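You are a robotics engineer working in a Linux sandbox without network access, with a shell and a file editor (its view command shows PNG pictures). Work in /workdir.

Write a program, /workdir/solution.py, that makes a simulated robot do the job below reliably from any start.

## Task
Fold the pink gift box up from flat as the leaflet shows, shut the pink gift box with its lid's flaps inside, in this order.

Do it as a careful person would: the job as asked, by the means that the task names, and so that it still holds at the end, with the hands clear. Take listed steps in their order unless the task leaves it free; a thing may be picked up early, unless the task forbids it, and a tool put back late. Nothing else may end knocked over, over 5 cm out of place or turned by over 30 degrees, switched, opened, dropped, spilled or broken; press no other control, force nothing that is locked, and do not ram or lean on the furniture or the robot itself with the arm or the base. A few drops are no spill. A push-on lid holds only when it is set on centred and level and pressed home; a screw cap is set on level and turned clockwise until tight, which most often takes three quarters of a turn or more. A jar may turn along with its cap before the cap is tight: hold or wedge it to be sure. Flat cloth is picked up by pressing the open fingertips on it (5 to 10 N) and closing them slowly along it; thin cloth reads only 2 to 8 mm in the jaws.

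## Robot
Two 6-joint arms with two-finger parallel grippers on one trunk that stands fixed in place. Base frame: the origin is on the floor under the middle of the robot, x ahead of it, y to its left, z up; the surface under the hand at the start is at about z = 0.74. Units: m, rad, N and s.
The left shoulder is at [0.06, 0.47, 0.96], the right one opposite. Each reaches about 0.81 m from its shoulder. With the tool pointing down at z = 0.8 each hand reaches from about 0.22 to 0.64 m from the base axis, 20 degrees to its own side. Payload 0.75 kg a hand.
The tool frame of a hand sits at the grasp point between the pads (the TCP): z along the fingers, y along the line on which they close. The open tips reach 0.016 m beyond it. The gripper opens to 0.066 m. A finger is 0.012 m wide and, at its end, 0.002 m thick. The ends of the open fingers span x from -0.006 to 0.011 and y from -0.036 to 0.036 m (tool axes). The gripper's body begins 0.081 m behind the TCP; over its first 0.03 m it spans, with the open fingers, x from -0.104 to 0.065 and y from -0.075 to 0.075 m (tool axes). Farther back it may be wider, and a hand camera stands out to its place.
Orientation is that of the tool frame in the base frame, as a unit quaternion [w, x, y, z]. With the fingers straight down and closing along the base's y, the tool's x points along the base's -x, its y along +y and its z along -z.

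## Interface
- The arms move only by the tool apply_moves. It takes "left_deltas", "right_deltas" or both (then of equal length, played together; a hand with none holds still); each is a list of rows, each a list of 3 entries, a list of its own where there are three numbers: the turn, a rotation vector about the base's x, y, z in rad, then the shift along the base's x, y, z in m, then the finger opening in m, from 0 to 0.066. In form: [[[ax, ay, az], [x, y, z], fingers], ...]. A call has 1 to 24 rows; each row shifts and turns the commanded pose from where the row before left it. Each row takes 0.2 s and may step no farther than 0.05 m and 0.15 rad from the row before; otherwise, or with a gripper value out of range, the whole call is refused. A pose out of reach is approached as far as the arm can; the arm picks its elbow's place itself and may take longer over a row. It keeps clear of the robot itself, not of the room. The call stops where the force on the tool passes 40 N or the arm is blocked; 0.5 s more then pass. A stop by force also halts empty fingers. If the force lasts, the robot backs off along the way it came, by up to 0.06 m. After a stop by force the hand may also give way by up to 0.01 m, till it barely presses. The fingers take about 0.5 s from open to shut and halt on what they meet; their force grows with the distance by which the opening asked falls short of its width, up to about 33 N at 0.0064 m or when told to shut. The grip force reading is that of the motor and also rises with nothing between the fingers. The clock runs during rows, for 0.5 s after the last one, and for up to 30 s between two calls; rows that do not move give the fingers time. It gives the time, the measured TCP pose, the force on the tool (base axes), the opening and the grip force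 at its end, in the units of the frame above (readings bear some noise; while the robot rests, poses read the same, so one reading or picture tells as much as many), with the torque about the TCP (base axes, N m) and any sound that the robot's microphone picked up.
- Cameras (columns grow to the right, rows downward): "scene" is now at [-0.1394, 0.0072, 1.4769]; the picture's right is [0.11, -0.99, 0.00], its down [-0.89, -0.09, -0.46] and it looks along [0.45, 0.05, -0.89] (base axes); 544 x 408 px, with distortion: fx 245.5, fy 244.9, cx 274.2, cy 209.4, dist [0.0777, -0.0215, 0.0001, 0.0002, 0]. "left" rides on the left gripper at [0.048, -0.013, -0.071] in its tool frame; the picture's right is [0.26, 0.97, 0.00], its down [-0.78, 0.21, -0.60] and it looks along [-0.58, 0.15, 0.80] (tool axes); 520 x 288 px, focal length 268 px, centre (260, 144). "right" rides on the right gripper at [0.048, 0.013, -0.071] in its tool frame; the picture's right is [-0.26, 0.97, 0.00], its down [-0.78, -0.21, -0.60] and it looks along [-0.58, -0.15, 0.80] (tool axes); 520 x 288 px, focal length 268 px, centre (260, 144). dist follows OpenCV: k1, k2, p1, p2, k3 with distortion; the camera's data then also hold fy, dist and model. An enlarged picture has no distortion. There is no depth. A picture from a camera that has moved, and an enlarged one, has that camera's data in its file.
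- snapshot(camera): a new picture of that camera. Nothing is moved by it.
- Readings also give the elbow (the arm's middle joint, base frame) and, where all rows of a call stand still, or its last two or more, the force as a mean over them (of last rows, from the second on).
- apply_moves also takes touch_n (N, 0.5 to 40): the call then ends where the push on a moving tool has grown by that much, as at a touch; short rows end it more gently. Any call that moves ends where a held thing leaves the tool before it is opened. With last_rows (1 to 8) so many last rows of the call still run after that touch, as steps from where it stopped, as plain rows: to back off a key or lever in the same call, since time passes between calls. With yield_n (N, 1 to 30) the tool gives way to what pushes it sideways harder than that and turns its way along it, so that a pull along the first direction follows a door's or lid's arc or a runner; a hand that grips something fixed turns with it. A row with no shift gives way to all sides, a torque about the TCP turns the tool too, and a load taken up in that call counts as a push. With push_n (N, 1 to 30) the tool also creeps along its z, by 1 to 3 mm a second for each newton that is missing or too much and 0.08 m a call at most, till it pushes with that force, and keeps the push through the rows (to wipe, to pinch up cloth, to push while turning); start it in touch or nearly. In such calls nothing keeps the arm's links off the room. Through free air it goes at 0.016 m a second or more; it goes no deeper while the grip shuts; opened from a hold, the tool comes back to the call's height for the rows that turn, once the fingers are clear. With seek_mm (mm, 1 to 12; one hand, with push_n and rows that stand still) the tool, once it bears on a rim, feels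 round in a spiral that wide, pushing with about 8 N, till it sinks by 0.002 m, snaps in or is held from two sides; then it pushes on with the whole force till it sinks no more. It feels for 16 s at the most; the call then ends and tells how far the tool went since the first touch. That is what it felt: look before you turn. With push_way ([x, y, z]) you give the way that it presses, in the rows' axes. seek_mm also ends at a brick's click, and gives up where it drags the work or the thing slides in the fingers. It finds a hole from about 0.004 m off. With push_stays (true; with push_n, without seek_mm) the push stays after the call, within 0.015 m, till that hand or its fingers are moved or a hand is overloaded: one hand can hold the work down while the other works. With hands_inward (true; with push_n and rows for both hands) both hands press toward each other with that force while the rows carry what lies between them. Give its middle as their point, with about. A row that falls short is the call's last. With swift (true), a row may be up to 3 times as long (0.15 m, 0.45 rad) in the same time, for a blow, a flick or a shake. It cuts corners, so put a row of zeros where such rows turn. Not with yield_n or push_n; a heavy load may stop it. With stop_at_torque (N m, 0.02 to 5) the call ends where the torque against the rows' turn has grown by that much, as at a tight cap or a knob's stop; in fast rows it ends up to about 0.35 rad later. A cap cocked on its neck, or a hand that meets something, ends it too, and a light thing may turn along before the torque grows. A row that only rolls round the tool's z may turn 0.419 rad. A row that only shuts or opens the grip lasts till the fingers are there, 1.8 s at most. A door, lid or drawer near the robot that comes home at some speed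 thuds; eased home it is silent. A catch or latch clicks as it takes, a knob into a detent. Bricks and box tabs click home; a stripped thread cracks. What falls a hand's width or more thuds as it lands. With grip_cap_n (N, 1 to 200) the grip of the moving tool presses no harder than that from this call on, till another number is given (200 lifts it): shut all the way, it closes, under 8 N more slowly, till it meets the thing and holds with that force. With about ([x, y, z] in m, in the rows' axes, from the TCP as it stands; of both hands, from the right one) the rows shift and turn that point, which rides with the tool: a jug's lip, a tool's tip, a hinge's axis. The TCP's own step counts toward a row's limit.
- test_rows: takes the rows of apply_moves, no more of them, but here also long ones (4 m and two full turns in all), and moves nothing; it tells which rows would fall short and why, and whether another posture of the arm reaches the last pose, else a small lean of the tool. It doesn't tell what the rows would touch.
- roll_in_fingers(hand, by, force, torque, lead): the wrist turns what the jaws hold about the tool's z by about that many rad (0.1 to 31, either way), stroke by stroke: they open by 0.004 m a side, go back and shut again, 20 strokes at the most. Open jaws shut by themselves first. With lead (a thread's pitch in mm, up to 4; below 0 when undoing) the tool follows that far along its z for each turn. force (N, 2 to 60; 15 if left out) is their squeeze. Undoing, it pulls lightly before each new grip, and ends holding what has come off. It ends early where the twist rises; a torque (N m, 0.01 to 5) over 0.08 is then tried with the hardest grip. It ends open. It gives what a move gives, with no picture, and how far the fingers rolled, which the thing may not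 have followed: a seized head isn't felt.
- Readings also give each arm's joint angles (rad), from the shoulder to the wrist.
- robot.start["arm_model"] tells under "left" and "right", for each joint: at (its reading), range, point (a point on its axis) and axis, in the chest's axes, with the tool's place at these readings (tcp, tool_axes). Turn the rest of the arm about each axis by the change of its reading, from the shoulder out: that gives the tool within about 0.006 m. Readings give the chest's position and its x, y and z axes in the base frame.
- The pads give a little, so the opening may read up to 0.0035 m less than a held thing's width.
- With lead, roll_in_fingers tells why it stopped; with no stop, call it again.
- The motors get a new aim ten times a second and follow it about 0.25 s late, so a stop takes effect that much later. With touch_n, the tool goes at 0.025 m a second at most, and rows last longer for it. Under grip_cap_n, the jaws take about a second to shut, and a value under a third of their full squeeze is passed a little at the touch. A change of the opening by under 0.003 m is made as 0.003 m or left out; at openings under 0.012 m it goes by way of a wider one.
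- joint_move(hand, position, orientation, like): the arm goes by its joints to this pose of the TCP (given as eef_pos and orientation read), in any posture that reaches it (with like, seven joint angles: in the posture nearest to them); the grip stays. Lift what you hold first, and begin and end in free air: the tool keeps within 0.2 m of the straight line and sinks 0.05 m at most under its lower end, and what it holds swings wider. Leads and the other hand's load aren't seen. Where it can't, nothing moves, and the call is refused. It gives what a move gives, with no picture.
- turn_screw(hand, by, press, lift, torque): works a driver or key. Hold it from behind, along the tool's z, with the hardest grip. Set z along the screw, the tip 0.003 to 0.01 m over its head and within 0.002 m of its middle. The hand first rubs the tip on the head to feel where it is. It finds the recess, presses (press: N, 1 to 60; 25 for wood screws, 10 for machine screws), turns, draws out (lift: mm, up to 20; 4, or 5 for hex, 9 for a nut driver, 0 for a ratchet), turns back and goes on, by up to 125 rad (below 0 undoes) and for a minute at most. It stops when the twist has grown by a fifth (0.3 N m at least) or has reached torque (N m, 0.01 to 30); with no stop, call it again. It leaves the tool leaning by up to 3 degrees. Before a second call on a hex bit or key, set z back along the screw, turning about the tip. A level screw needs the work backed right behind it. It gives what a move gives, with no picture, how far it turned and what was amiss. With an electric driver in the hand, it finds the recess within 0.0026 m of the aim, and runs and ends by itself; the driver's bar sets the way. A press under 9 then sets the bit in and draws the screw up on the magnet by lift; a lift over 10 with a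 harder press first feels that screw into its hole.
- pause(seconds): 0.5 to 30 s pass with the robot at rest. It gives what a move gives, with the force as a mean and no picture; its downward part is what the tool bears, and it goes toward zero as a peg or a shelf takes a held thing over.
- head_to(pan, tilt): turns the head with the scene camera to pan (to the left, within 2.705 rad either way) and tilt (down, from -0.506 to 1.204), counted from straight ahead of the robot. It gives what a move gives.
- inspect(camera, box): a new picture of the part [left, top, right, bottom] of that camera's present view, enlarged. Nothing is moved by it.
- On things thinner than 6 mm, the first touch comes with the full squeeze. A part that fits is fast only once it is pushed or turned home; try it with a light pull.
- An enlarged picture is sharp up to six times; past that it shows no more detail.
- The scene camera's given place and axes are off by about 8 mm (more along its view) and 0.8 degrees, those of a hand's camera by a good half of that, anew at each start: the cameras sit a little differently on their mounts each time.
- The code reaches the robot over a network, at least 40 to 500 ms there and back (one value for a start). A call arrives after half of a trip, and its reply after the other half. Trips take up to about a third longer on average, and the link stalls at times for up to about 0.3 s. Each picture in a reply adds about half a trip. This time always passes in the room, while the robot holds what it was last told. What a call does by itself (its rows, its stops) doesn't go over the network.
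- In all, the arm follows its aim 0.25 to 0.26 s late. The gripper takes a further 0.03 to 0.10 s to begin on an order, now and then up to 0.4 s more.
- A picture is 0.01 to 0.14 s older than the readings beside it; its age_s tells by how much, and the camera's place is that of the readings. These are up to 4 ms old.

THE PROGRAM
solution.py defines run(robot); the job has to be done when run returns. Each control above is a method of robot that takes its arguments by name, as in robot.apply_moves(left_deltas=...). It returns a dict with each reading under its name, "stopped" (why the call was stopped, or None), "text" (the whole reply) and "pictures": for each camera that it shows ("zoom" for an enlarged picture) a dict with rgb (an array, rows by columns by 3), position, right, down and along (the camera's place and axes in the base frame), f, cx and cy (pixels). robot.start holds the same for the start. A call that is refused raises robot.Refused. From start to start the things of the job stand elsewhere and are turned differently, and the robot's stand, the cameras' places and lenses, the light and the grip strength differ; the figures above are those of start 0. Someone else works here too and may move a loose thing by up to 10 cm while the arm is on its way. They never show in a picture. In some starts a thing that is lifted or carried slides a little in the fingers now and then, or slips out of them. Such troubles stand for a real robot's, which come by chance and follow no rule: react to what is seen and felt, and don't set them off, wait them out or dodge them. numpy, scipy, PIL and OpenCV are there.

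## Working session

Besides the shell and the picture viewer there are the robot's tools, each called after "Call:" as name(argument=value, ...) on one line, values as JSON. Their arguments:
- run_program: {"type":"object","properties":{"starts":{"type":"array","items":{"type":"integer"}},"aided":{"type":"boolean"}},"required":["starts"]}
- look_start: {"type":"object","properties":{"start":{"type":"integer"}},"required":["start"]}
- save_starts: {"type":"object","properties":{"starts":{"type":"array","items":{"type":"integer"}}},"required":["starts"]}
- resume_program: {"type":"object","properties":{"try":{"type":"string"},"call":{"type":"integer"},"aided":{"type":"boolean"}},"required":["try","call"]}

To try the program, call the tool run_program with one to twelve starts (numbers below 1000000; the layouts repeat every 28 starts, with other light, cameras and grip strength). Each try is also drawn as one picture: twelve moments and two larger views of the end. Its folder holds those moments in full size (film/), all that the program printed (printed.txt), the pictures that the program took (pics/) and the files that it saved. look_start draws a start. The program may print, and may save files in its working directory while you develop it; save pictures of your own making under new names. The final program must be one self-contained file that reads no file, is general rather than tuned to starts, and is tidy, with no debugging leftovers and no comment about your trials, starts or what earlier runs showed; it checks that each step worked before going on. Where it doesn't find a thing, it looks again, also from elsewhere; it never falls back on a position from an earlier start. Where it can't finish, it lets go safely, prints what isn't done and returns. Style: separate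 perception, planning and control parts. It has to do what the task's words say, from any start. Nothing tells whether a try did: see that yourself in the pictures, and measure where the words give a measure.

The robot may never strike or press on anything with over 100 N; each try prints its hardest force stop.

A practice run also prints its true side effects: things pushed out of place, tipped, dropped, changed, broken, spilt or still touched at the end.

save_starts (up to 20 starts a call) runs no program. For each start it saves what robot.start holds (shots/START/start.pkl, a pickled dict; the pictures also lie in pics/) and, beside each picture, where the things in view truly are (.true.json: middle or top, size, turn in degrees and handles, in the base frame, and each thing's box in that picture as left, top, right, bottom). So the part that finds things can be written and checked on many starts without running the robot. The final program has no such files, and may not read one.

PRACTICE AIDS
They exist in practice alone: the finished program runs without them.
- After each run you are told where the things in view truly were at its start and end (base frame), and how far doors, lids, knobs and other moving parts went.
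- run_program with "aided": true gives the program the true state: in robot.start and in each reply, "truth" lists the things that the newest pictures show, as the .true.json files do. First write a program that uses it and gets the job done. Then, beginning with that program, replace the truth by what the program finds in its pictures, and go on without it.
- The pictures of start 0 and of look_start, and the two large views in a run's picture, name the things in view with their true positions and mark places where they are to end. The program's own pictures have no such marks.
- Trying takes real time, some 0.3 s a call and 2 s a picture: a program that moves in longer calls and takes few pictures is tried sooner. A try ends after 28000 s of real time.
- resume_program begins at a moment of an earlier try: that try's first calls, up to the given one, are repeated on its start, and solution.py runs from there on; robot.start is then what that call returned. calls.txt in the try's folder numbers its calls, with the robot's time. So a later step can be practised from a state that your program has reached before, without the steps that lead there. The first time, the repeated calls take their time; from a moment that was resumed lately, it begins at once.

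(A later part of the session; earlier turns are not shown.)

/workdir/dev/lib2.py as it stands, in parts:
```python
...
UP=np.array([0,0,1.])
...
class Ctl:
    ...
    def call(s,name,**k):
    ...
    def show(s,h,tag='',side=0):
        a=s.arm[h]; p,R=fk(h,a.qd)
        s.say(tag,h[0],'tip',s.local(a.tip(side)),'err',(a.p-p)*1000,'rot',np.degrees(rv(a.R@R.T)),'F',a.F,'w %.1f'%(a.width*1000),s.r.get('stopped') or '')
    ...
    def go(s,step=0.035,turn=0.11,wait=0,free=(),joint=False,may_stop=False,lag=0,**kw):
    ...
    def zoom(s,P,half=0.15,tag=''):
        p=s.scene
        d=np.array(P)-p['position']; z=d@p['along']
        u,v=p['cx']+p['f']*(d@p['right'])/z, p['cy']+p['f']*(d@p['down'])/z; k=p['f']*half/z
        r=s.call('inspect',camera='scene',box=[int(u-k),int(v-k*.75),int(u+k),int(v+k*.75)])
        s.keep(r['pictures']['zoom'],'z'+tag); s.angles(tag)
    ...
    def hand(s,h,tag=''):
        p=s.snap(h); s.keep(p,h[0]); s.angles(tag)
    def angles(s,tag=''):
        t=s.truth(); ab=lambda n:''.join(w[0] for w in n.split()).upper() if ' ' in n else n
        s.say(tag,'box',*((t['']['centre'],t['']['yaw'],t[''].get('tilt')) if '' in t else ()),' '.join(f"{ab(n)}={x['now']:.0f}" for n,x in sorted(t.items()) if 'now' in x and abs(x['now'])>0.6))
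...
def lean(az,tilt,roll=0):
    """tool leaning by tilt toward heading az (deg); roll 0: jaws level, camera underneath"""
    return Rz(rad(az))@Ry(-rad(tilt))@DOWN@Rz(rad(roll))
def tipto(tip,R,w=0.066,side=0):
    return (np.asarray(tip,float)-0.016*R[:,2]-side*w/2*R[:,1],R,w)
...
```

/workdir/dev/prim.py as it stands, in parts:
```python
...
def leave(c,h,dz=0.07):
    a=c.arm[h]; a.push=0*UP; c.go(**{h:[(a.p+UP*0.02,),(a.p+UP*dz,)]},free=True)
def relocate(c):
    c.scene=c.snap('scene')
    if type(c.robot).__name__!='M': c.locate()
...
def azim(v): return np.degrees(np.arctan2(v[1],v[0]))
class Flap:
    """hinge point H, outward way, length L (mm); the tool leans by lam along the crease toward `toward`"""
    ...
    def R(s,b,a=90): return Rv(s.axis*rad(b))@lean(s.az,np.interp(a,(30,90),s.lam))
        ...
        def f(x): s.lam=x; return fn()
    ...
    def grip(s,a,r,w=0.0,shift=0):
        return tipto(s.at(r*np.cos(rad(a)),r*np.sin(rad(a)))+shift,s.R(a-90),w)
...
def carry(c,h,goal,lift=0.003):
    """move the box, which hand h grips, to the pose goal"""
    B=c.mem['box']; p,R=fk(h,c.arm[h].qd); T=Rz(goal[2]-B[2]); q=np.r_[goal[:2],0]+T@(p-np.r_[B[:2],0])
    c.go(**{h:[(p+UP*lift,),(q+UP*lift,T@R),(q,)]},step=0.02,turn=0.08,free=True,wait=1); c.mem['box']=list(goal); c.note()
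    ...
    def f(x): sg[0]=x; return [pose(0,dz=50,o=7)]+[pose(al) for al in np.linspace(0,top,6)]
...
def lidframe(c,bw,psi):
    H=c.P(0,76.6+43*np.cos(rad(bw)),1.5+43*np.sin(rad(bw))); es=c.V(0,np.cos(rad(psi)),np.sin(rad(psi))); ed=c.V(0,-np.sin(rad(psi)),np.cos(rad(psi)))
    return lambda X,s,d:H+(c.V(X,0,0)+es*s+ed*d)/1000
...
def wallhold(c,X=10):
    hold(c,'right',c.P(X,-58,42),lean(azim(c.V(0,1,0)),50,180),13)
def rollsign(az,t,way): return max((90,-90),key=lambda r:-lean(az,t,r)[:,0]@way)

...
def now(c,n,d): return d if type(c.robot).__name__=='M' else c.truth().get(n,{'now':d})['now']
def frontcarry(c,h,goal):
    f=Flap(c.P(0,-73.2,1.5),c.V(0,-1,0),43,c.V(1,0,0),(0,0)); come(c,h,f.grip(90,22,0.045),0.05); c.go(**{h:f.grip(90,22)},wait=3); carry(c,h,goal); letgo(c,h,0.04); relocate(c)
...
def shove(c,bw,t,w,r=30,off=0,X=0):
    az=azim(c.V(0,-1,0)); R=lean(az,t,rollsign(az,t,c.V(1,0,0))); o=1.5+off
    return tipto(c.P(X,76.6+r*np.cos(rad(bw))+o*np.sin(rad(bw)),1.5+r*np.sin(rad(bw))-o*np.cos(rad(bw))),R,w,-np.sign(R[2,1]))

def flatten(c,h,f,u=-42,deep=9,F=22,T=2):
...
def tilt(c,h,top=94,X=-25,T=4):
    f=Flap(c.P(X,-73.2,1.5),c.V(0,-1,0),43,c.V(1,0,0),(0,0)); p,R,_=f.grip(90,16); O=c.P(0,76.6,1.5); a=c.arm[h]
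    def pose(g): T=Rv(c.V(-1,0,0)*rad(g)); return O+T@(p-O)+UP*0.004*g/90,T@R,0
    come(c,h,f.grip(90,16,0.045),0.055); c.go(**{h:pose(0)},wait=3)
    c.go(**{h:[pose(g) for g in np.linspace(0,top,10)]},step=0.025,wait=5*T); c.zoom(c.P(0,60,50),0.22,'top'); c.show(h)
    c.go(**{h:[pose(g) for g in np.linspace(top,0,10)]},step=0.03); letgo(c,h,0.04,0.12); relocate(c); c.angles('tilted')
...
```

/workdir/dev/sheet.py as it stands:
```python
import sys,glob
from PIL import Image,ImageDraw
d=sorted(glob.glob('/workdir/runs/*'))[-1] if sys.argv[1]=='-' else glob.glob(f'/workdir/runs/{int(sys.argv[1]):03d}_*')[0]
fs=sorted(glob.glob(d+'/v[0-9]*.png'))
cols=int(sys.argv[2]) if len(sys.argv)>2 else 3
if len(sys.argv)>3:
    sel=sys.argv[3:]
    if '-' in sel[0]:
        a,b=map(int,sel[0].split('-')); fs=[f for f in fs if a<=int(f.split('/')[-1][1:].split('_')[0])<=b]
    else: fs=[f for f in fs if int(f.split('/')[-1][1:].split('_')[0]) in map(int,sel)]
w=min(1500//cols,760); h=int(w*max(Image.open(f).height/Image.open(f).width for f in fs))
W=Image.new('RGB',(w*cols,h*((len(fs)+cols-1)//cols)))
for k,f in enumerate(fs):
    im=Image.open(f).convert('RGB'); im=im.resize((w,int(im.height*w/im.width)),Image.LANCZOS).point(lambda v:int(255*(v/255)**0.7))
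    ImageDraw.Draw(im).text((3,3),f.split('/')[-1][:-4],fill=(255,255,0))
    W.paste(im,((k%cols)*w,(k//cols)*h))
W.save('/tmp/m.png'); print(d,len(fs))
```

```bash
cd /workdir && dev/o; python3 dev/sheet.py - 4
```

```text
318 bent box [0.424, -0.183, 0.742] 4.0 0 LBE=80 LF=1 RBE=85 RLW=69
318 left lean (20, 15) 0.19
322 pin box [0.423, -0.182, 0.742] 4.0 0 LBE=80 LF=1 RBE=85 RLW=69
322 l tip [46.8 211.5 3.7] err [1. 4. 0.5] rot [-0.4 -0. 0.3] F [8.9 -10.6 15.3] w 65.0 
324 103 box [0.423, -0.182, 0.742] 5.0 0 LBE=80 LF=1 RBE=85 RLW=104
324 l tip [52.3 216.7 3.1] err [6.6 9.8 -0.4] rot [-1. 1. 0.9] F [7.6 -7.3 12.4] w 44.7 
326 140 box [0.422, -0.181, 0.742] 5.0 0 LBE=80 LF=1 RBE=85 RLW=140
326 l tip [53.6 218.4 3.1] err [7.7 11.3 -0.2] rot [-0.9 0.8 -0.3] F [6.2 -2.2 12.1] w 25.1 
328 178 box [0.418, -0.18, 0.742] 5.0 0 LBE=80 LF=1 RBE=85 RLW=172
328 l tip [42.5 211.5 6.4] err [-2.7 2.9 3.7] rot [1.8 -0.8 0.2] F [-7. 5.5 21.6] w 14.6 
331 rest box [0.417, -0.184, 0.742] 5.0 0 LBE=80 LF=1 RBE=85 RLW=99
347 70 box [0.361, -0.089, 0.742] 2.0 0 LBE=79 LF=73 RLW=94
347 l tip [-60.8 269.6 18.5] err [-2.4 -0.7 -4.2] rot [0.1 0.5 0.2] F [-0.7 4.7 -10.6] w 65.9 
350 grip box [0.365, -0.091, 0.742] 3.0 0 LBE=79 LF=90 RLW=94
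350 l tip [-61.1 261.3 20.] err [-2.6 -1.1 0.5] rot [-1. 1.7 1.9] F [-6.5 10.4 12.9] w 2.1 
354 over box [0.35, -0.098, 0.742] 0.0 1 LBE=79 LF=119 RLW=94
375 top box [0.365, 0.157, 0.818] -4.0 84 BW=84 FW=91 IW=95 lid=4 LF=64 RBE=89 RLW=94 WT=86
375 l tip [-15. 103.7 160.6] err [9.3 0.9 6.9] rot [1.2 -0.3 2.7] F [-3.5 1.8 8.3] w 9.1 
379 tilted box [0.377, 0.064, 0.741] 1.0 0 BW=37 IW=97 lid=4 LF=64 RBE=85 RLW=94 WT=82
390 up box [0.377, 0.063, 0.742] 1.0 0 BW=63 LBE=87 lid=8 LF=63 RBE=87 RLW=94 WT=86
392 at box [0.377, 0.063, 0.742] 1.0 0 BW=83 LBE=89 lid=8 LF=63 RBE=89 RLW=94 WT=86
392 l tip [4.2 98.6 49.6] err [4. 5.5 -5.7] rot [0.8 -0.8 0.2] F [-4.6 4.7 4.7] w 65.9 
394 75 box [0.377, 0.063, 0.742] 1.0 0 BW=91 LBE=90 lid=14 LF=63 RBE=90 RLW=94 WT=86
396 90 box [0.377, 0.063, 0.742] 1.0 0 BW=91 FW=91 LBE=90 LFE=91 lid=34 LF=63 RBE=90 RFE=91 RLW=94 WT=86
396 l tip [2.5 66.9 60.8] err [2.5 1.2 -4.6] rot [0.7 -1. -0.4] F [-0.5 5.6 -5.9] w 65.9 
398 t50 box [0.377, 0.062, 0.741] 1.0 0 BW=91 FW=91 IW=92 LBE=90 LFE=91 lid=58 LF=63 RBE=90 RFE=91 RLW=94 WT=86
398 l tip [0.2 54.4 56.2] err [0.3 -1.5 -3.5] rot [0.7 -1.2 -1.7] F [-0.8 4.1 -5.5] w 65.9 
400 t40 box [0.379, 0.061, 0.741] 0.0 0 BW=91 FW=91 LBE=90 LFE=91 lid=62 LF=65 RBE=91 RFE=91 RLW=94
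400 l tip [1.3 52.1 56.2] err [1.4 0.4 0.5] rot [0.5 -2.1 -3.1] F [-6.1 11.8 3.5] w 65.5 
402 t33 box [0.383, 0.057, 0.741] 0.0 0 BW=91 FW=91 LBE=92 LFE=91 lid=62 LF=67 RBE=93 RFE=91 RLW=94 WT=89
402 l tip [4.2 50.8 58.] err [4.1 1.6 5.5] rot [-0. -2.1 -3.] F [-7.8 15.3 9.6] w 65.2 
405 left box [0.383, 0.052, 0.741] -2.0 0 BW=85 IW=88 LBE=89 lid=78 LF=50 RBE=89 RLW=94 WT=91
408 160 box [0.386, 0.052, 0.741] -2.0 0 BW=89 IW=88 LBE=90 lid=79 LF=50 RBE=90 RLW=94 WT=91
410 flap box [0.394, 0.058, 0.741] 3.0 0 BW=91 FW=91 IW=89 LBE=90 lid=75 LF=84 RBE=91 RFE=91 RLW=94 WT=90
410 r tip [15.6 -76.8 49.2] err [15.5 -16.3 -1.7] rot [-1. -0.7 -1.2] F [-6.9 -20. 8.] w 0.0 
412 in box [0.394, 0.058, 0.741] 3.0 0 BW=92 FW=91 IW=89 LBE=110 LFE=91 lid=74 LF=85 RBE=110 RFE=91 RLW=94 WT=90
412 r tip [24.8 -76.7 48.9] err [24.4 -16.2 6.9] rot [-0.5 -1.4 -1.8] F [-4.8 -21.5 15.6] w 0.0 
414 out box [0.397, 0.053, 0.741] 2.0 0 BW=91 IW=89 LBE=98 lid=75 LF=80 RBE=99 RLW=94 WT=90
417 home box [0.396, 0.055, 0.741] 3.0 0 BW=87 IW=89 LBE=89 lid=94 LF=-48 RBE=89 RLW=94 WT=90
417 r tip [-1.9 -44.1 48.3] err [-1.9 1. 6.3] rot [-0.5 -0.2 0.3] F [-3.3 -4.8 13.6] w 0.0 
420 free box [0.396, 0.024, 0.741] 7.0 0 BW=82 IW=89 LBE=89 lid=65 LF=-3 RBE=89 RLW=94 WT=90
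422 end box [0.396, 0.025, 0.741] 7.0 0 BW=51 IW=89 LBE=86 lid=54 LF=-1 RBE=86 RLW=94 WT=90
/workdir/runs/053_start0 24
```

View /tmp/m.png

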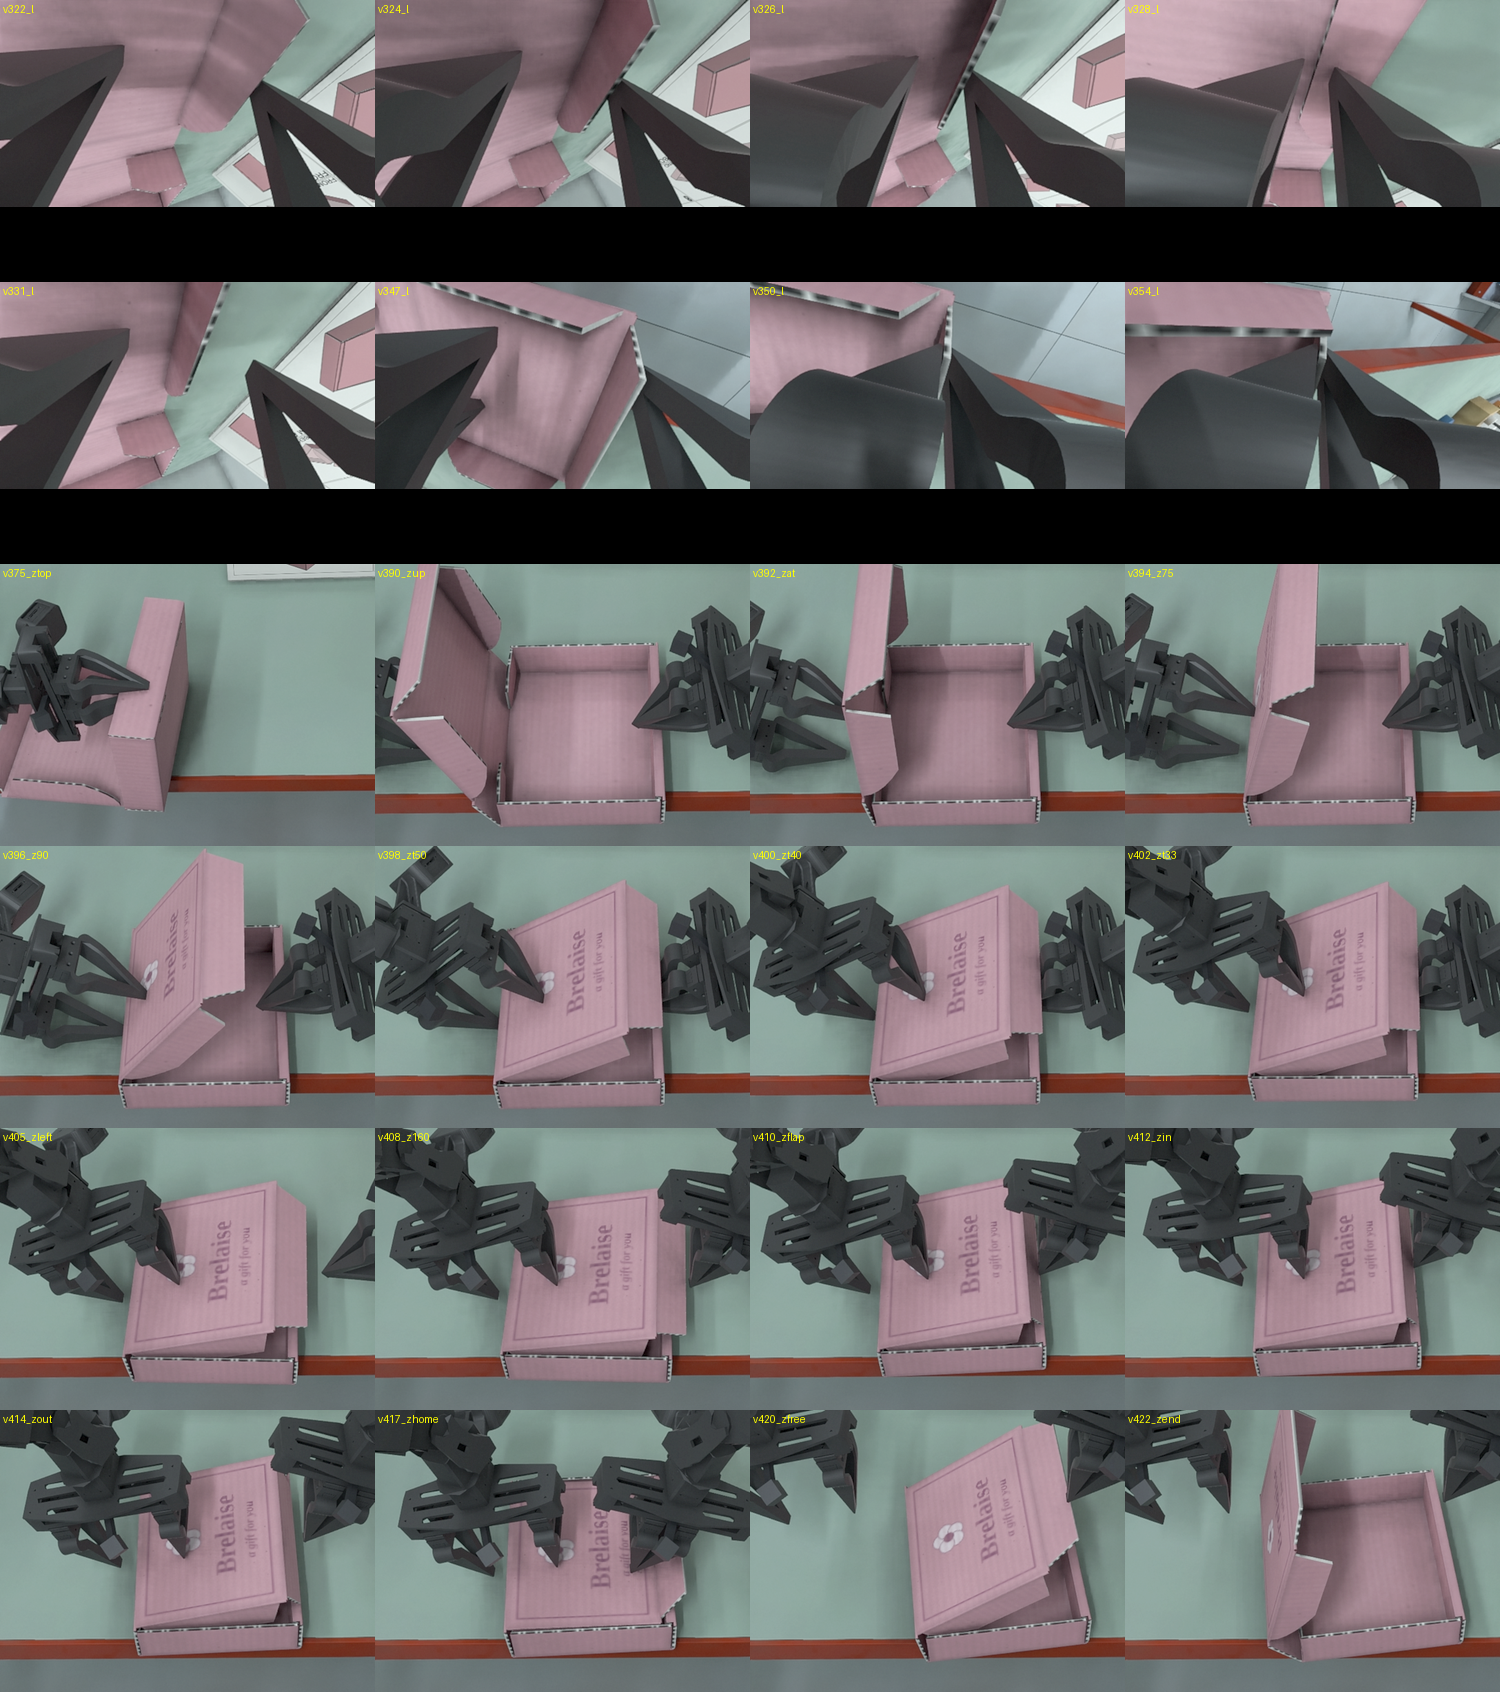

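```bash
cd /workdir && cat >> dev/prim.py <<'EOF'
def corner(c,psi,t,w,s=25,dz=0,bw=86):
    az=azim(c.V(0,1,0)); R=lean(az,t,rollsign(az,20,c.V(1,0,0))); side=np.sign(R[:,1]@c.V(0,1,0))
    return tipto(lidframe(c,bw,psi)(0,143.1-s,-1.5)+UP*dz/1000,R,w/1000,side)
EOF
cat > dev/e27.py <<'EOF'
def main(c):
    P,V=c.P,c.V; p='left'; g='right'; a=c.arm[p]; b=c.arm[g]; Z=lambda t:c.zoom(P(0,0,50),0.18,t); W=0.066
    a.push=0*UP; b.push=b.push*[0,0,1]; c.go(left=(None,),right=(None,)); b.push=0*UP; c.go(right=[(b.p+V(0,-0.005,0.008),),(b.p+V(0,-0.06,0.015),)],free=True); Z('left'); relocate(c)
    c.go(right=tipto(P(0,-130,150),lean(90,35,180),0))
    c.go(right=corner(c,160,25,66,dz=45),joint=True,free=True,wait=1); Z('above')
    c.go(right=corner(c,161,25,66),step=0.01,wait=1); Z('on'); c.show(g)
    c.go(right=[corner(c,161,25,w) for w in (56,46,36,26)],wait=2); Z('pinch'); c.show(g)
    c.go(right=corner(c,170,25,26),step=0.005,wait=1); Z('in'); c.show(g); c.hand(g)
    c.go(right=[corner(c,171,12,38),corner(c,172,5,52)],lag=1,wait=1); Z('open')
    c.go(right=corner(c,181,5,52),step=0.004,wait=5); Z('home'); c.show(g)
    c.go(left=[(a.p+V(0,0.015,0.015),),(a.p+V(0,0.06,0.08),)],free=True); Z('one'); c.call('pause',seconds=5)
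    c.go(right=corner(c,181,5,52,dz=15),step=0.003); Z('15'); c.go(right=corner(c,181,5,52,dz=100)); Z('free'); c.call('pause',seconds=20); Z('end')
EOF
dev/b e27 053 400; cat /tmp/mock/out.txt | tail -3
```

```text
ok 16 lines t=20 {'left': [0.38, 0.596], 'right': [0.571, 0.589]} near singular: []
424 15 box [0.379, 0.061, 0.741] 0.0 0 BW=91 FW=91 IW=91 LBE=90 LFE=91 LLW=96 LS=89 lid=62 LF=65 RBE=91 RFE=91 RLW=94 RS=89 WT=88
426 free box [0.379, 0.061, 0.741] 0.0 0 BW=91 FW=91 IW=91 LBE=90 LFE=91 LLW=96 LS=89 lid=62 LF=65 RBE=91 RFE=91 RLW=94 RS=89 WT=88
428 end box [0.379, 0.061, 0.741] 0.0 0 BW=91 FW=91 IW=91 LBE=90 LFE=91 LLW=96 LS=89 lid=62 LF=65 RBE=91 RFE=91 RLW=94 RS=89 WT=88
```

Call:
resume_program(try="runs/053_start0", call=400, aided=true)

```text
start 0: the program ran to its end; ended at 672 s after 28 calls; force stops 0; side effects: gift box flap is still touched; picture: runs/054_start0/film.png
truly, at the start (base frame, m): pink gift box middle [0.471, 0.002, 0.741], turned -1.0 degrees; pink gift box left front ear middle [0.356, -0.096, 0.741], turned to -0.0 degrees (shut 90.0, open 0.0); pink gift box inner wall middle [0.468, -0.146, 0.741], turned to 0.0 degrees (shut 90.0, open 0.0); pink gift box wall top middle [0.468, -0.122, 0.741], turned to -0.0 degrees (shut 90.0, open 0.0); pink gift box left back ear middle [0.36, 0.102, 0.741], turned to 0.0 degrees (shut 90.0, open 0.0); pink gift box front wall middle [0.469, -0.097, 0.741], turned to -0.0 degrees (shut 90.0, open 0.0); pink gift box left lid wing middle [0.372, 0.198, 0.741], turned to 0.0 degrees (shut 90.0, open 0.0); pink gift box left side middle [0.358, 0.004, 0.741], turned to 0.0 degrees (shut 90.0, open 0.0); pink gift box back wall middle [0.473, 0.1, 0.741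], turned to -0.0 degrees (shut 90.0, open 0.0); pink gift box lid middle [0.475, 0.193, 0.741], turned to 0.0 degrees (shut 90.0, open 0.0); pink gift box right front ear middle [0.582, -0.101, 0.741], turned to -0.0 degrees (shut 90.0, open 0.0); pink gift box lid flap middle [0.477, 0.281, 0.741], turned to 0.0 degrees (shut 90.0, open 0.0); pink gift box right side middle [0.584, -0.001, 0.741], turned to 0.0 degrees (shut 90.0, open 0.0); pink gift box right back ear middle [0.586, 0.097, 0.741], turned to 0.0 degrees (shut 90.0, open 0.0); pink gift box right lid wing middle [0.579, 0.193, 0.741], turned to 0.0 degrees (shut 90.0, open 0.0); leaflet middle [0.743, -0.09, 0.873], turned -89.0 degrees
truly, at the end (base frame, m): pink gift box middle [0.38, 0.047, 0.741], turned 0.0 degrees; pink gift box lid flap middle [0.38, 0.013, 0.886], turned to 24.1 degrees (shut 90.0, open 0.0); pink gift box wall top middle [0.38, -0.027, 0.785], turned to 88.8 degrees (shut 90.0, open 0.0); pink gift box lid middle [0.381, 0.082, 0.832], turned to 61.1 degrees (shut 90.0, open 0.0); pink gift box back wall middle [0.381, 0.129, 0.763], turned to 75.9 degrees (shut 90.0, open 0.0); pink gift box inner wall middle [0.38, -0.023, 0.764], turned to 90.2 degrees (shut 90.0, open 0.0); pink gift box front wall middle [0.38, -0.03, 0.763], turned to 89.3 degrees (shut 90.0, open 0.0); pink gift box left lid wing middle [0.295, 0.069, 0.822], turned to 96.3 degrees (shut 90.0, open 0.0); pink gift box right lid wing middle [0.466, 0.068, 0.822], turned to 93.9 degrees (shut 90.0, open 0.0); pink gift box left back ear middle [0.313, 0.121, 0.763], turned to 88.3 degrees (shut 90.0, open 0.0); pink gift box left front ear middle [0.315, -0.026, 0.763], turned to 89.5 degrees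 (shut 90.0, open 0.0); pink gift box left side middle [0.289, 0.047, 0.763], turned to 89.0 degrees (shut 90.0, open 0.0); pink gift box right side middle [0.472, 0.047, 0.763], turned to 89.0 degrees (shut 90.0, open 0.0); leaflet middle [0.743, -0.09, 0.873], turned -89.0 degrees; blue vent cap middle [0.495, 0.56, 0.748], turned -90.0 degrees; refill bottle middle [0.585, 0.56, 0.767], turned -90.0 degrees
truly, parts that move: pink gift box left front ear turns from 90 (shut) to 0 (open) degrees: -0 at the start, -0 to 90.9 on the way, 89.5 at the end; pink gift box inner wall turns from 90 (shut) to 0 (open) degrees: 0 at the start, 0 to 98.3 on the way, 90.2 at the end; pink gift box wall top turns from 90 (shut) to 0 (open) degrees: -0 at the start, -0 to 88.9 on the way, 88.8 at the end; pink gift box left back ear turns from 90 (shut) to 0 (open) degrees: 0 at the start, 0 to 90.2 on the way, 88.3 at the end; pink gift box front wall turns from 90 (shut) to 0 (open) degrees: -0 at the start, -0 to 90.6 on the way, 89.3 at the end; pink gift box left lid wing turns from 90 (shut) to 0 (open) degrees: 0 at the start, 0 to 96.5 on the way, 96.3 at the end; pink gift box left side turns from 90 (shut) to 0 (open) degrees: 0 at the start, 0 to 89.5 on the way, 89 at the end; pink gift box back wall turns from 90 (shut) to 0 (open) degrees: -0 at the start, -0.6 to 90.7 on the way, 75.9 at the end
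```

```bash
cd /workdir && dev/o; python3 dev/sheet.py - 4
```

```text
404 left box [0.379, 0.056, 0.741] -2.0 0 BW=87 LBE=89 lid=68 LF=57 RLW=94 WT=89
408 above box [0.379, 0.057, 0.741] -2.0 0 BW=87 LBE=89 lid=69 LF=57 RLW=94 WT=89
410 on box [0.379, 0.058, 0.741] -2.0 0 BW=90 LBE=90 lid=74 LF=57 RLW=94 WT=89
410 r tip [-2.5 -61.7 71.4] err [-2.5 -0.1 1.1] rot [-0.2 -0.2 0.8] F [2.1 1.8 4.5] w 65.9 
412 pinch box [0.381, 0.066, 0.741] -1.0 0 BW=90 LBE=90 lid=75 LF=65 RLW=94 WT=89
412 r tip [-0.1 -44.3 80.] err [-0.2 -0.9 1.2] rot [-0. -0.2 0.3] F [-7.2 -8.9 1.7] w 26.0 
414 in box [0.38, 0.065, 0.741] -1.0 0 BW=91 LBE=90 lid=83 LF=55 RLW=94 WT=89
414 r tip [-0.6 -49.5 61.7] err [-0.6 -1.2 0.8] rot [-0. -0.3 0.4] F [-3.4 -2.6 3.4] w 26.2 
415 box [0.38, 0.065, 0.741] -1.0 0 BW=91 LBE=90 lid=83 LF=55 RLW=94 WT=89
417 open box [0.382, 0.061, 0.741] 0.0 0 BW=91 LBE=90 lid=83 LF=52 RLW=94 WT=89
419 home box [0.381, 0.06, 0.741] 0.0 0 BW=88 LBE=89 lid=90 LF=3 RLW=94 WT=89
419 r tip [-1.4 -62.1 49.6] err [-1.4 2.3 8.] rot [0.3 -0.3 0.8] F [-1.6 -0.9 10.4] w 52.4 
421 one box [0.381, 0.06, 0.741] 0.0 0 BW=88 LBE=89 lid=90 LF=2 RLW=94 WT=89
424 15 box [0.381, 0.06, 0.741] 0.0 0 BW=88 LBE=89 lid=88 LF=21 RLW=94 WT=89
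426 free box [0.381, 0.046, 0.741] 0.0 0 BW=78 LBE=88 lid=62 LF=22 RLW=94 WT=89
428 end box [0.38, 0.047, 0.741] 0.0 0 BW=76 LBE=88 lid=61 LF=24 RLW=94 WT=89
/workdir/runs/054_start0 12
```

View /tmp/m.png

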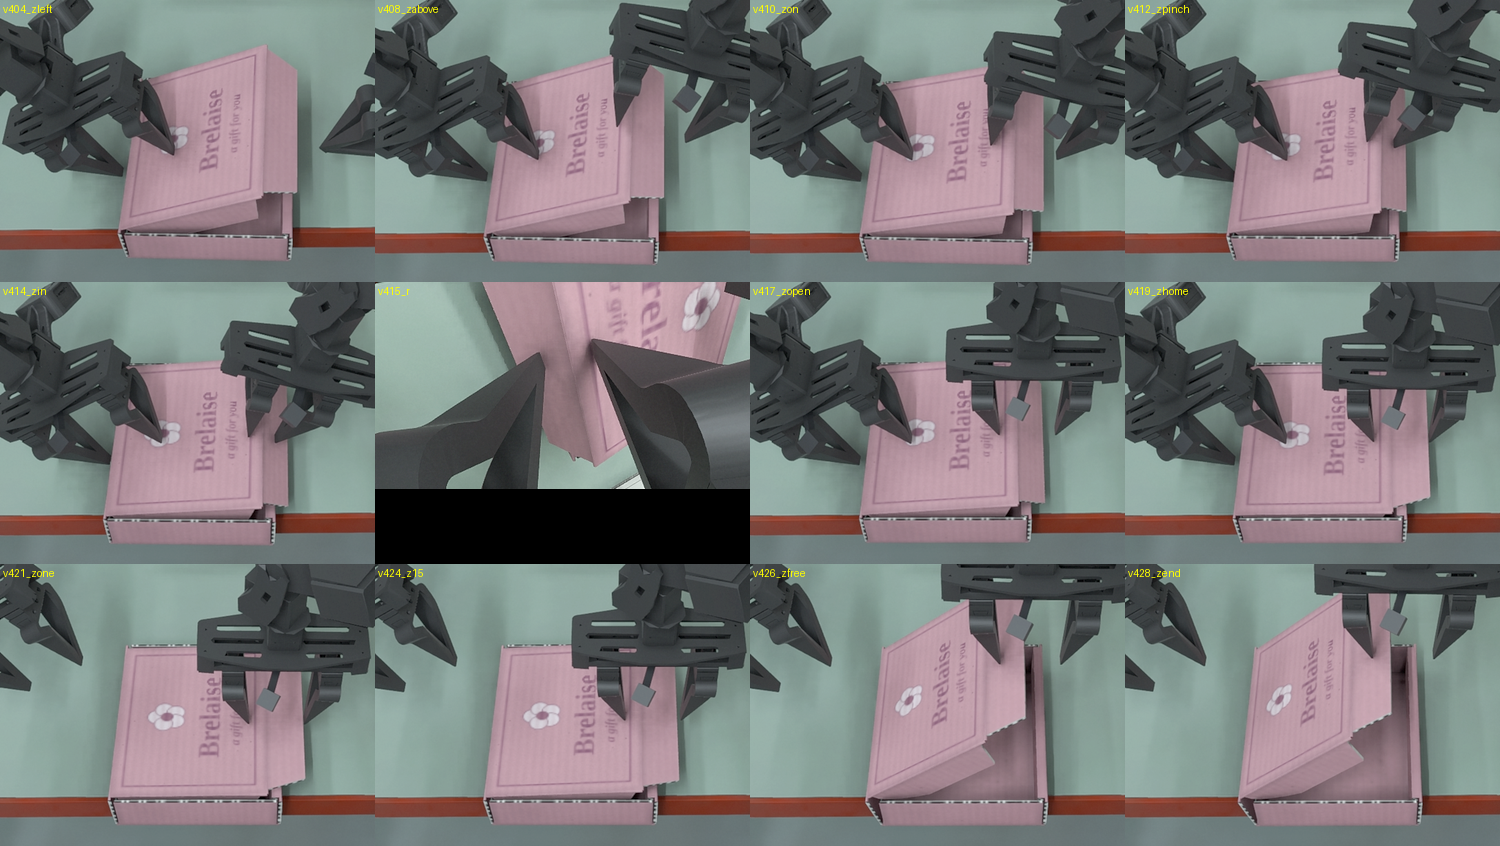

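```bash
cd /workdir && cat > dev/e28.py <<'EOF'
def main(c):
    P,V=c.P,c.V; p='left'; g='right'; a=c.arm[p]; b=c.arm[g]; Z=lambda t:c.zoom(P(0,0,50),0.18,t); W=0.066
    F=lambda X:Flap(P(X,262.7,1.5),V(0,1,0),35,V(1,0,0),(0,0)); f=F(-58)
    leave(c,g); c.go(right=tipto(P(-20,-150,170),lean(90,20)),joint=True); carry(c,p,(0.395,-0.06,0)); f=F(-58)
    c.go(left=[f.grip(x,18,shift=UP*0.002) for x in (105,120,135)],wait=3); c.go(left=[f.grip(x,18,shift=UP*0.002) for x in (110,88)]); c.go(left=f.grip(88,20,0.05),wait=2); relocate(c); c.angles('bent')
    flatten(c,p,F(-45)); c.go(left=(a.p+UP*0.06,),free=True); relocate(c); c.angles('flat')
    c.go(left=tipto(P(0,360,170),lean(-90,10)),joint=True); frontcarry(c,g,(0.385,0.078,0)); c.go(right=tipto(P(-20,-260,150),lean(90,20)),joint=True)
    tilt(c,p)
    wallhold(c,0); relocate(c); s=shove(c,42,70,W,36); sh=lambda y,z:(s[0]+V(0,y,z),s[1],W)
    c.go(left=tipto(P(0,260,240),lean(-90,20)),joint=True); c.go(left=sh(0.19,0.10),joint=True,free=True,wait=1); c.go(left=[sh(0.17,0.01),sh(0.15,0.004)],free=True,wait=1)
    c.go(left=[sh(0.12,0.004),sh(0.085,0.04),sh(0.04,0.05),sh(0.03,0.004),s],step=0.02)
    a.push=V(0,-2,0); c.go(left=[shove(c,x,t,W,r) for x,r,t in ((52,36,71),(63,35,73),(75,34,73))],step=0.006)
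    a.push=V(0,-4,0); b.push=b.push+V(0,3,0)
    c.go(left=[shove(c,x,70,W,33) for x in (85,90)],right=(None,),step=0.006); Z('90')
    for t in (50,41): c.go(left=shove(c,90,t,W,33),turn=0.05,wait=1); Z('t%d'%t)
    a.push=0*UP; b.push=b.push*[0,0,1]; c.go(left=(None,),right=(None,)); b.push=0*UP; c.go(right=[(b.p+V(0,-0.005,0.008),),(b.p+V(0,-0.06,0.015),)],free=True); Z('left'); relocate(c)
    c.go(right=tipto(P(0,-130,150),lean(90,35,180),0))
    c.go(right=corner(c,160,5,52,dz=45),joint=True,free=True,wait=1)
    c.go(right=corner(c,161,5,52),step=0.01,wait=1); Z('on'); c.hand(g)
    c.go(right=corner(c,168,5,52),step=0.004,wait=1); Z('in'); c.show(g); c.hand(g)
    assert now(c,'lid flap',90)>85 and now(c,'lid',90)+now(c,'back wall',90)>168
    c.go(right=corner(c,181,5,52),step=0.004,wait=5); Z('home'); c.show(g)
    c.go(left=[(a.p+V(0,0.015,0.015),),(a.p+V(0,0.06,0.08),)],free=True); Z('one'); c.call('pause',seconds=5)
    c.go(right=corner(c,181,5,52,dz=20),step=0.003); Z('20'); c.go(right=corner(c,181,5,52,dz=120)); Z('free'); c.call('pause',seconds=20); Z('end')
EOF
dev/b e28 053 350; cat /tmp/mock/out.txt | tail -1
```

```text
ok 30 lines t=116 {'left': [0.573, 0.626], 'right': [0.595, 0.467]} near singular: [('rfar', 381), ('rfar', 417), ('rfar', 418), ('rfar', 431)]
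434 end box [0.365, -0.091, 0.742] 3.0 0 FW=89 IW=91 LBE=79 LLW=96 LS=89 LF=90 RBE=85 RFE=90 RLW=94 RS=89 WT=88
```

Call:
resume_program(try="runs/053_start0", call=350, aided=true)

```text
start 0: the program ran to its end; ended at 687 s after 84 calls; force stops 0; side effects: none; picture: runs/055_start0/film.png
truly, at the start (base frame, m): pink gift box middle [0.471, 0.002, 0.741], turned -1.0 degrees; pink gift box left front ear middle [0.356, -0.096, 0.741], turned to -0.0 degrees (shut 90.0, open 0.0); pink gift box inner wall middle [0.468, -0.146, 0.741], turned to 0.0 degrees (shut 90.0, open 0.0); pink gift box wall top middle [0.468, -0.122, 0.741], turned to -0.0 degrees (shut 90.0, open 0.0); pink gift box left back ear middle [0.36, 0.102, 0.741], turned to 0.0 degrees (shut 90.0, open 0.0); pink gift box front wall middle [0.469, -0.097, 0.741], turned to -0.0 degrees (shut 90.0, open 0.0); pink gift box left lid wing middle [0.372, 0.198, 0.741], turned to 0.0 degrees (shut 90.0, open 0.0); pink gift box left side middle [0.358, 0.004, 0.741], turned to 0.0 degrees (shut 90.0, open 0.0); pink gift box back wall middle [0.473, 0.1, 0.741], turned to -0.0 degrees (shut 90.0, open 0.0); pink gift box lid middle [0.475, 0.193, 0.741], turned to 0.0 degrees (shut 90.0, open 0.0); pink gift box right front ear middle [0.582, -0.101, 0.741], turned to -0.0 degrees (shut 90.0, open 0.0); pink gift box lid flap middle [0.477, 0.281, 0.741], turned to 0.0 degrees (shut 90.0, open 0.0); pink gift box right side middle [0.584, -0.001, 0.741], turned to 0.0 degrees (shut 90.0, open 0.0); pink gift box right back ear middle [0.586, 0.097, 0.741], turned to 0.0 degrees (shut 90.0, open 0.0); pink gift box right lid wing middle [0.579, 0.193, 0.741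], turned to 0.0 degrees (shut 90.0, open 0.0); leaflet middle [0.743, -0.09, 0.873], turned -89.0 degrees
truly, at the end (base frame, m): pink gift box middle [0.382, 0.05, 0.741], turned -1.0 degrees; pink gift box lid middle [0.384, 0.134, 0.844], turned to 54.5 degrees (shut 90.0, open 0.0); pink gift box lid flap middle [0.383, 0.1, 0.905], turned to 99.9 degrees (shut 90.0, open 0.0); pink gift box right lid wing middle [0.469, 0.116, 0.842], turned to 93.9 degrees (shut 90.0, open 0.0); pink gift box left lid wing middle [0.298, 0.12, 0.842], turned to 96.4 degrees (shut 90.0, open 0.0); pink gift box back wall middle [0.384, 0.14, 0.758], turned to 50.7 degrees (shut 90.0, open 0.0); pink gift box wall top middle [0.38, -0.024, 0.785], turned to 86.0 degrees (shut 90.0, open 0.0); pink gift box right back ear middle [0.451, 0.123, 0.763], turned to 86.2 degrees (shut 90.0, open 0.0); pink gift box inner wall middle [0.38, -0.02, 0.764], turned to 93.0 degrees (shut 90.0, open 0.0); pink gift box left back ear middle [0.316, 0.126, 0.763], turned to 86.2 degrees (shut 90.0, open 0.0); pink gift box front wall middle [0.38, -0.027, 0.763], turned to 89.3 degrees (shut 90.0, open 0.0); pink gift box left front ear middle [0.316, -0.022, 0.763], turned to 89.5 degrees (shut 90.0, open 0.0); pink gift box right side middle [0.474, 0.048, 0.763], turned to 89.4 degrees (shut 90.0, open 0.0); pink gift box left side middle [0.29, 0.052, 0.763], turned to 89.4 degrees (shut 90.0, open 0.0); leaflet middle [0.743, -0.09, 0.873], turned -89.0 degrees; blue vent cap middle [0.495, 0.56, 0.748], turned -90.0 degrees
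truly, parts that move: pink gift box left front ear turns from 90 (shut) to 0 (open) degrees: -0 at the start, -0 to 90.9 on the way, 89.5 at the end; pink gift box inner wall turns from 90 (shut) to 0 (open) degrees: 0 at the start, 0 to 97.9 on the way, 93 at the end; pink gift box wall top turns from 90 (shut) to 0 (open) degrees: -0 at the start, -0 to 88.1 on the way, 86 at the end; pink gift box left back ear turns from 90 (shut) to 0 (open) degrees: 0 at the start, 0 to 90.3 on the way, 86.2 at the end; pink gift box front wall turns from 90 (shut) to 0 (open) degrees: -0 at the start, -0 to 90.7 on the way, 89.3 at the end; pink gift box left lid wing turns from 90 (shut) to 0 (open) degrees: 0 at the start, 0 to 97 on the way, 96.4 at the end; pink gift box left side turns from 90 (shut) to 0 (open) degrees: 0 at the start, 0 to 89.5 on the way, 89.4 at the end; pink gift box back wall turns from 90 (shut) to 0 (open) degrees: -0 at the start, -0.6 to 90.7 on the way, 50.7 at the end
```

```bash
cd /workdir && dev/o; python3 dev/sheet.py - 5
```

```text
358 bent box [0.389, -0.064, 0.742] -2.0 0 LBE=79 LF=70 RBE=85 RLW=94
358 left lean (0, 0) 0.51
362 pin box [0.389, -0.064, 0.742] -2.0 0 LBE=79 LF=72 RBE=85 RLW=94
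362 l tip [-45.5 222.4 3.2] err [-0.3 1.2 0.1] rot [0.2 0.2 -0.2] F [2.4 -2.5 19.9] w 65.2 
364 103 box [0.389, -0.063, 0.742] -2.0 0 LBE=79 LF=113 RBE=85 RLW=94
364 l tip [-46.6 224.7 3.] err [-1.1 3.2 -0.6] rot [-0.2 0.6 -0.4] F [-6.3 9. 22.7] w 43.4 
366 140 box [0.389, -0.063, 0.742] -2.0 0 LBE=79 LF=148 RBE=85 RLW=94
366 l tip [-46.6 224.9 3.2] err [-1.3 3.5 -0.3] rot [0.5 0.4 -0.7] F [-5. 6.2 23.8] w 24.4 
368 178 box [0.389, -0.063, 0.742] -2.0 0 LBE=79 LF=172 RBE=85 RLW=94
368 l tip [-42.8 222.3 5.9] err [2.2 2.1 2.9] rot [0.3 -0.1 0.1] F [4.2 -4.4 21.2] w 15.5 
371 rest box [0.389, -0.064, 0.742] -2.0 0 LBE=79 LF=100 RBE=85 RLW=94
373 flat box [0.389, -0.064, 0.742] -2.0 0 LBE=79 LF=100 RBE=85 RLW=94
390 top box [0.375, 0.162, 0.817] -3.0 82 BW=82 FW=91 lid=4 LF=100 RBE=89 RLW=94 WT=86
390 l tip [-12.3 107. 161.1] err [11.8 4.3 7.4] rot [1.2 -0.7 3.] F [-3.4 4.6 11.8] w 9.7 
394 tilted box [0.385, 0.063, 0.741] 0.0 0 BW=36 IW=97 LBE=84 lid=4 LF=100 RBE=85 RLW=94 WT=82
407 90 box [0.384, 0.062, 0.742] 0.0 0 BW=91 FW=91 LBE=90 LFE=91 lid=31 LF=100 RBE=90 RLW=94
409 t50 box [0.384, 0.062, 0.741] 0.0 0 BW=91 FW=91 LBE=90 LFE=91 lid=59 LF=100 RBE=90 RLW=94
411 t41 box [0.384, 0.062, 0.741] 0.0 0 BW=91 FW=91 LBE=90 LFE=91 lid=65 LF=100 RBE=91 RLW=94
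414 left box [0.384, 0.059, 0.741] -1.0 0 BW=90 LBE=90 lid=64 LF=100 RBE=90 RLW=94 WT=86
419 on box [0.385, 0.06, 0.741] -1.0 0 BW=91 LBE=90 lid=72 LF=100 RLW=94 WT=86
420 box [0.385, 0.06, 0.741] -1.0 0 BW=91 LBE=90 lid=72 LF=100 RLW=94 WT=86
422 in box [0.383, 0.059, 0.741] -1.0 0 BW=91 LBE=90 lid=82 LF=100 RLW=94 WT=86
422 r tip [-2.4 -63.1 63.4] err [-2.4 -1.3 -4.7] rot [-0.8 0.2 0.2] F [3.7 6.5 1.8] w 52.1 
423 box [0.383, 0.059, 0.741] -1.0 0 BW=91 LBE=90 lid=82 LF=100 RLW=94 WT=86
425 home box [0.382, 0.058, 0.741] -1.0 0 BW=91 LBE=90 lid=91 LF=100 RLW=94 WT=86
425 r tip [-2.2 -64.4 43.7] err [-2.3 0.1 2.1] rot [-0.2 -0.3 0.4] F [1.2 3.8 4.3] w 52.1 
427 one box [0.382, 0.057, 0.741] -1.0 0 BW=91 LBE=90 lid=92 LF=100 RLW=94 WT=86
430 20 box [0.383, 0.057, 0.741] -1.0 0 BW=87 LBE=89 lid=86 LF=100 RLW=94 WT=86
432 free box [0.382, 0.05, 0.741] -1.0 0 BW=51 LBE=86 lid=54 LF=100 RLW=94 WT=86
434 end box [0.382, 0.05, 0.741] -1.0 0 BW=51 LBE=86 lid=54 LF=100 RLW=94 WT=86
/workdir/runs/055_start0 19
```

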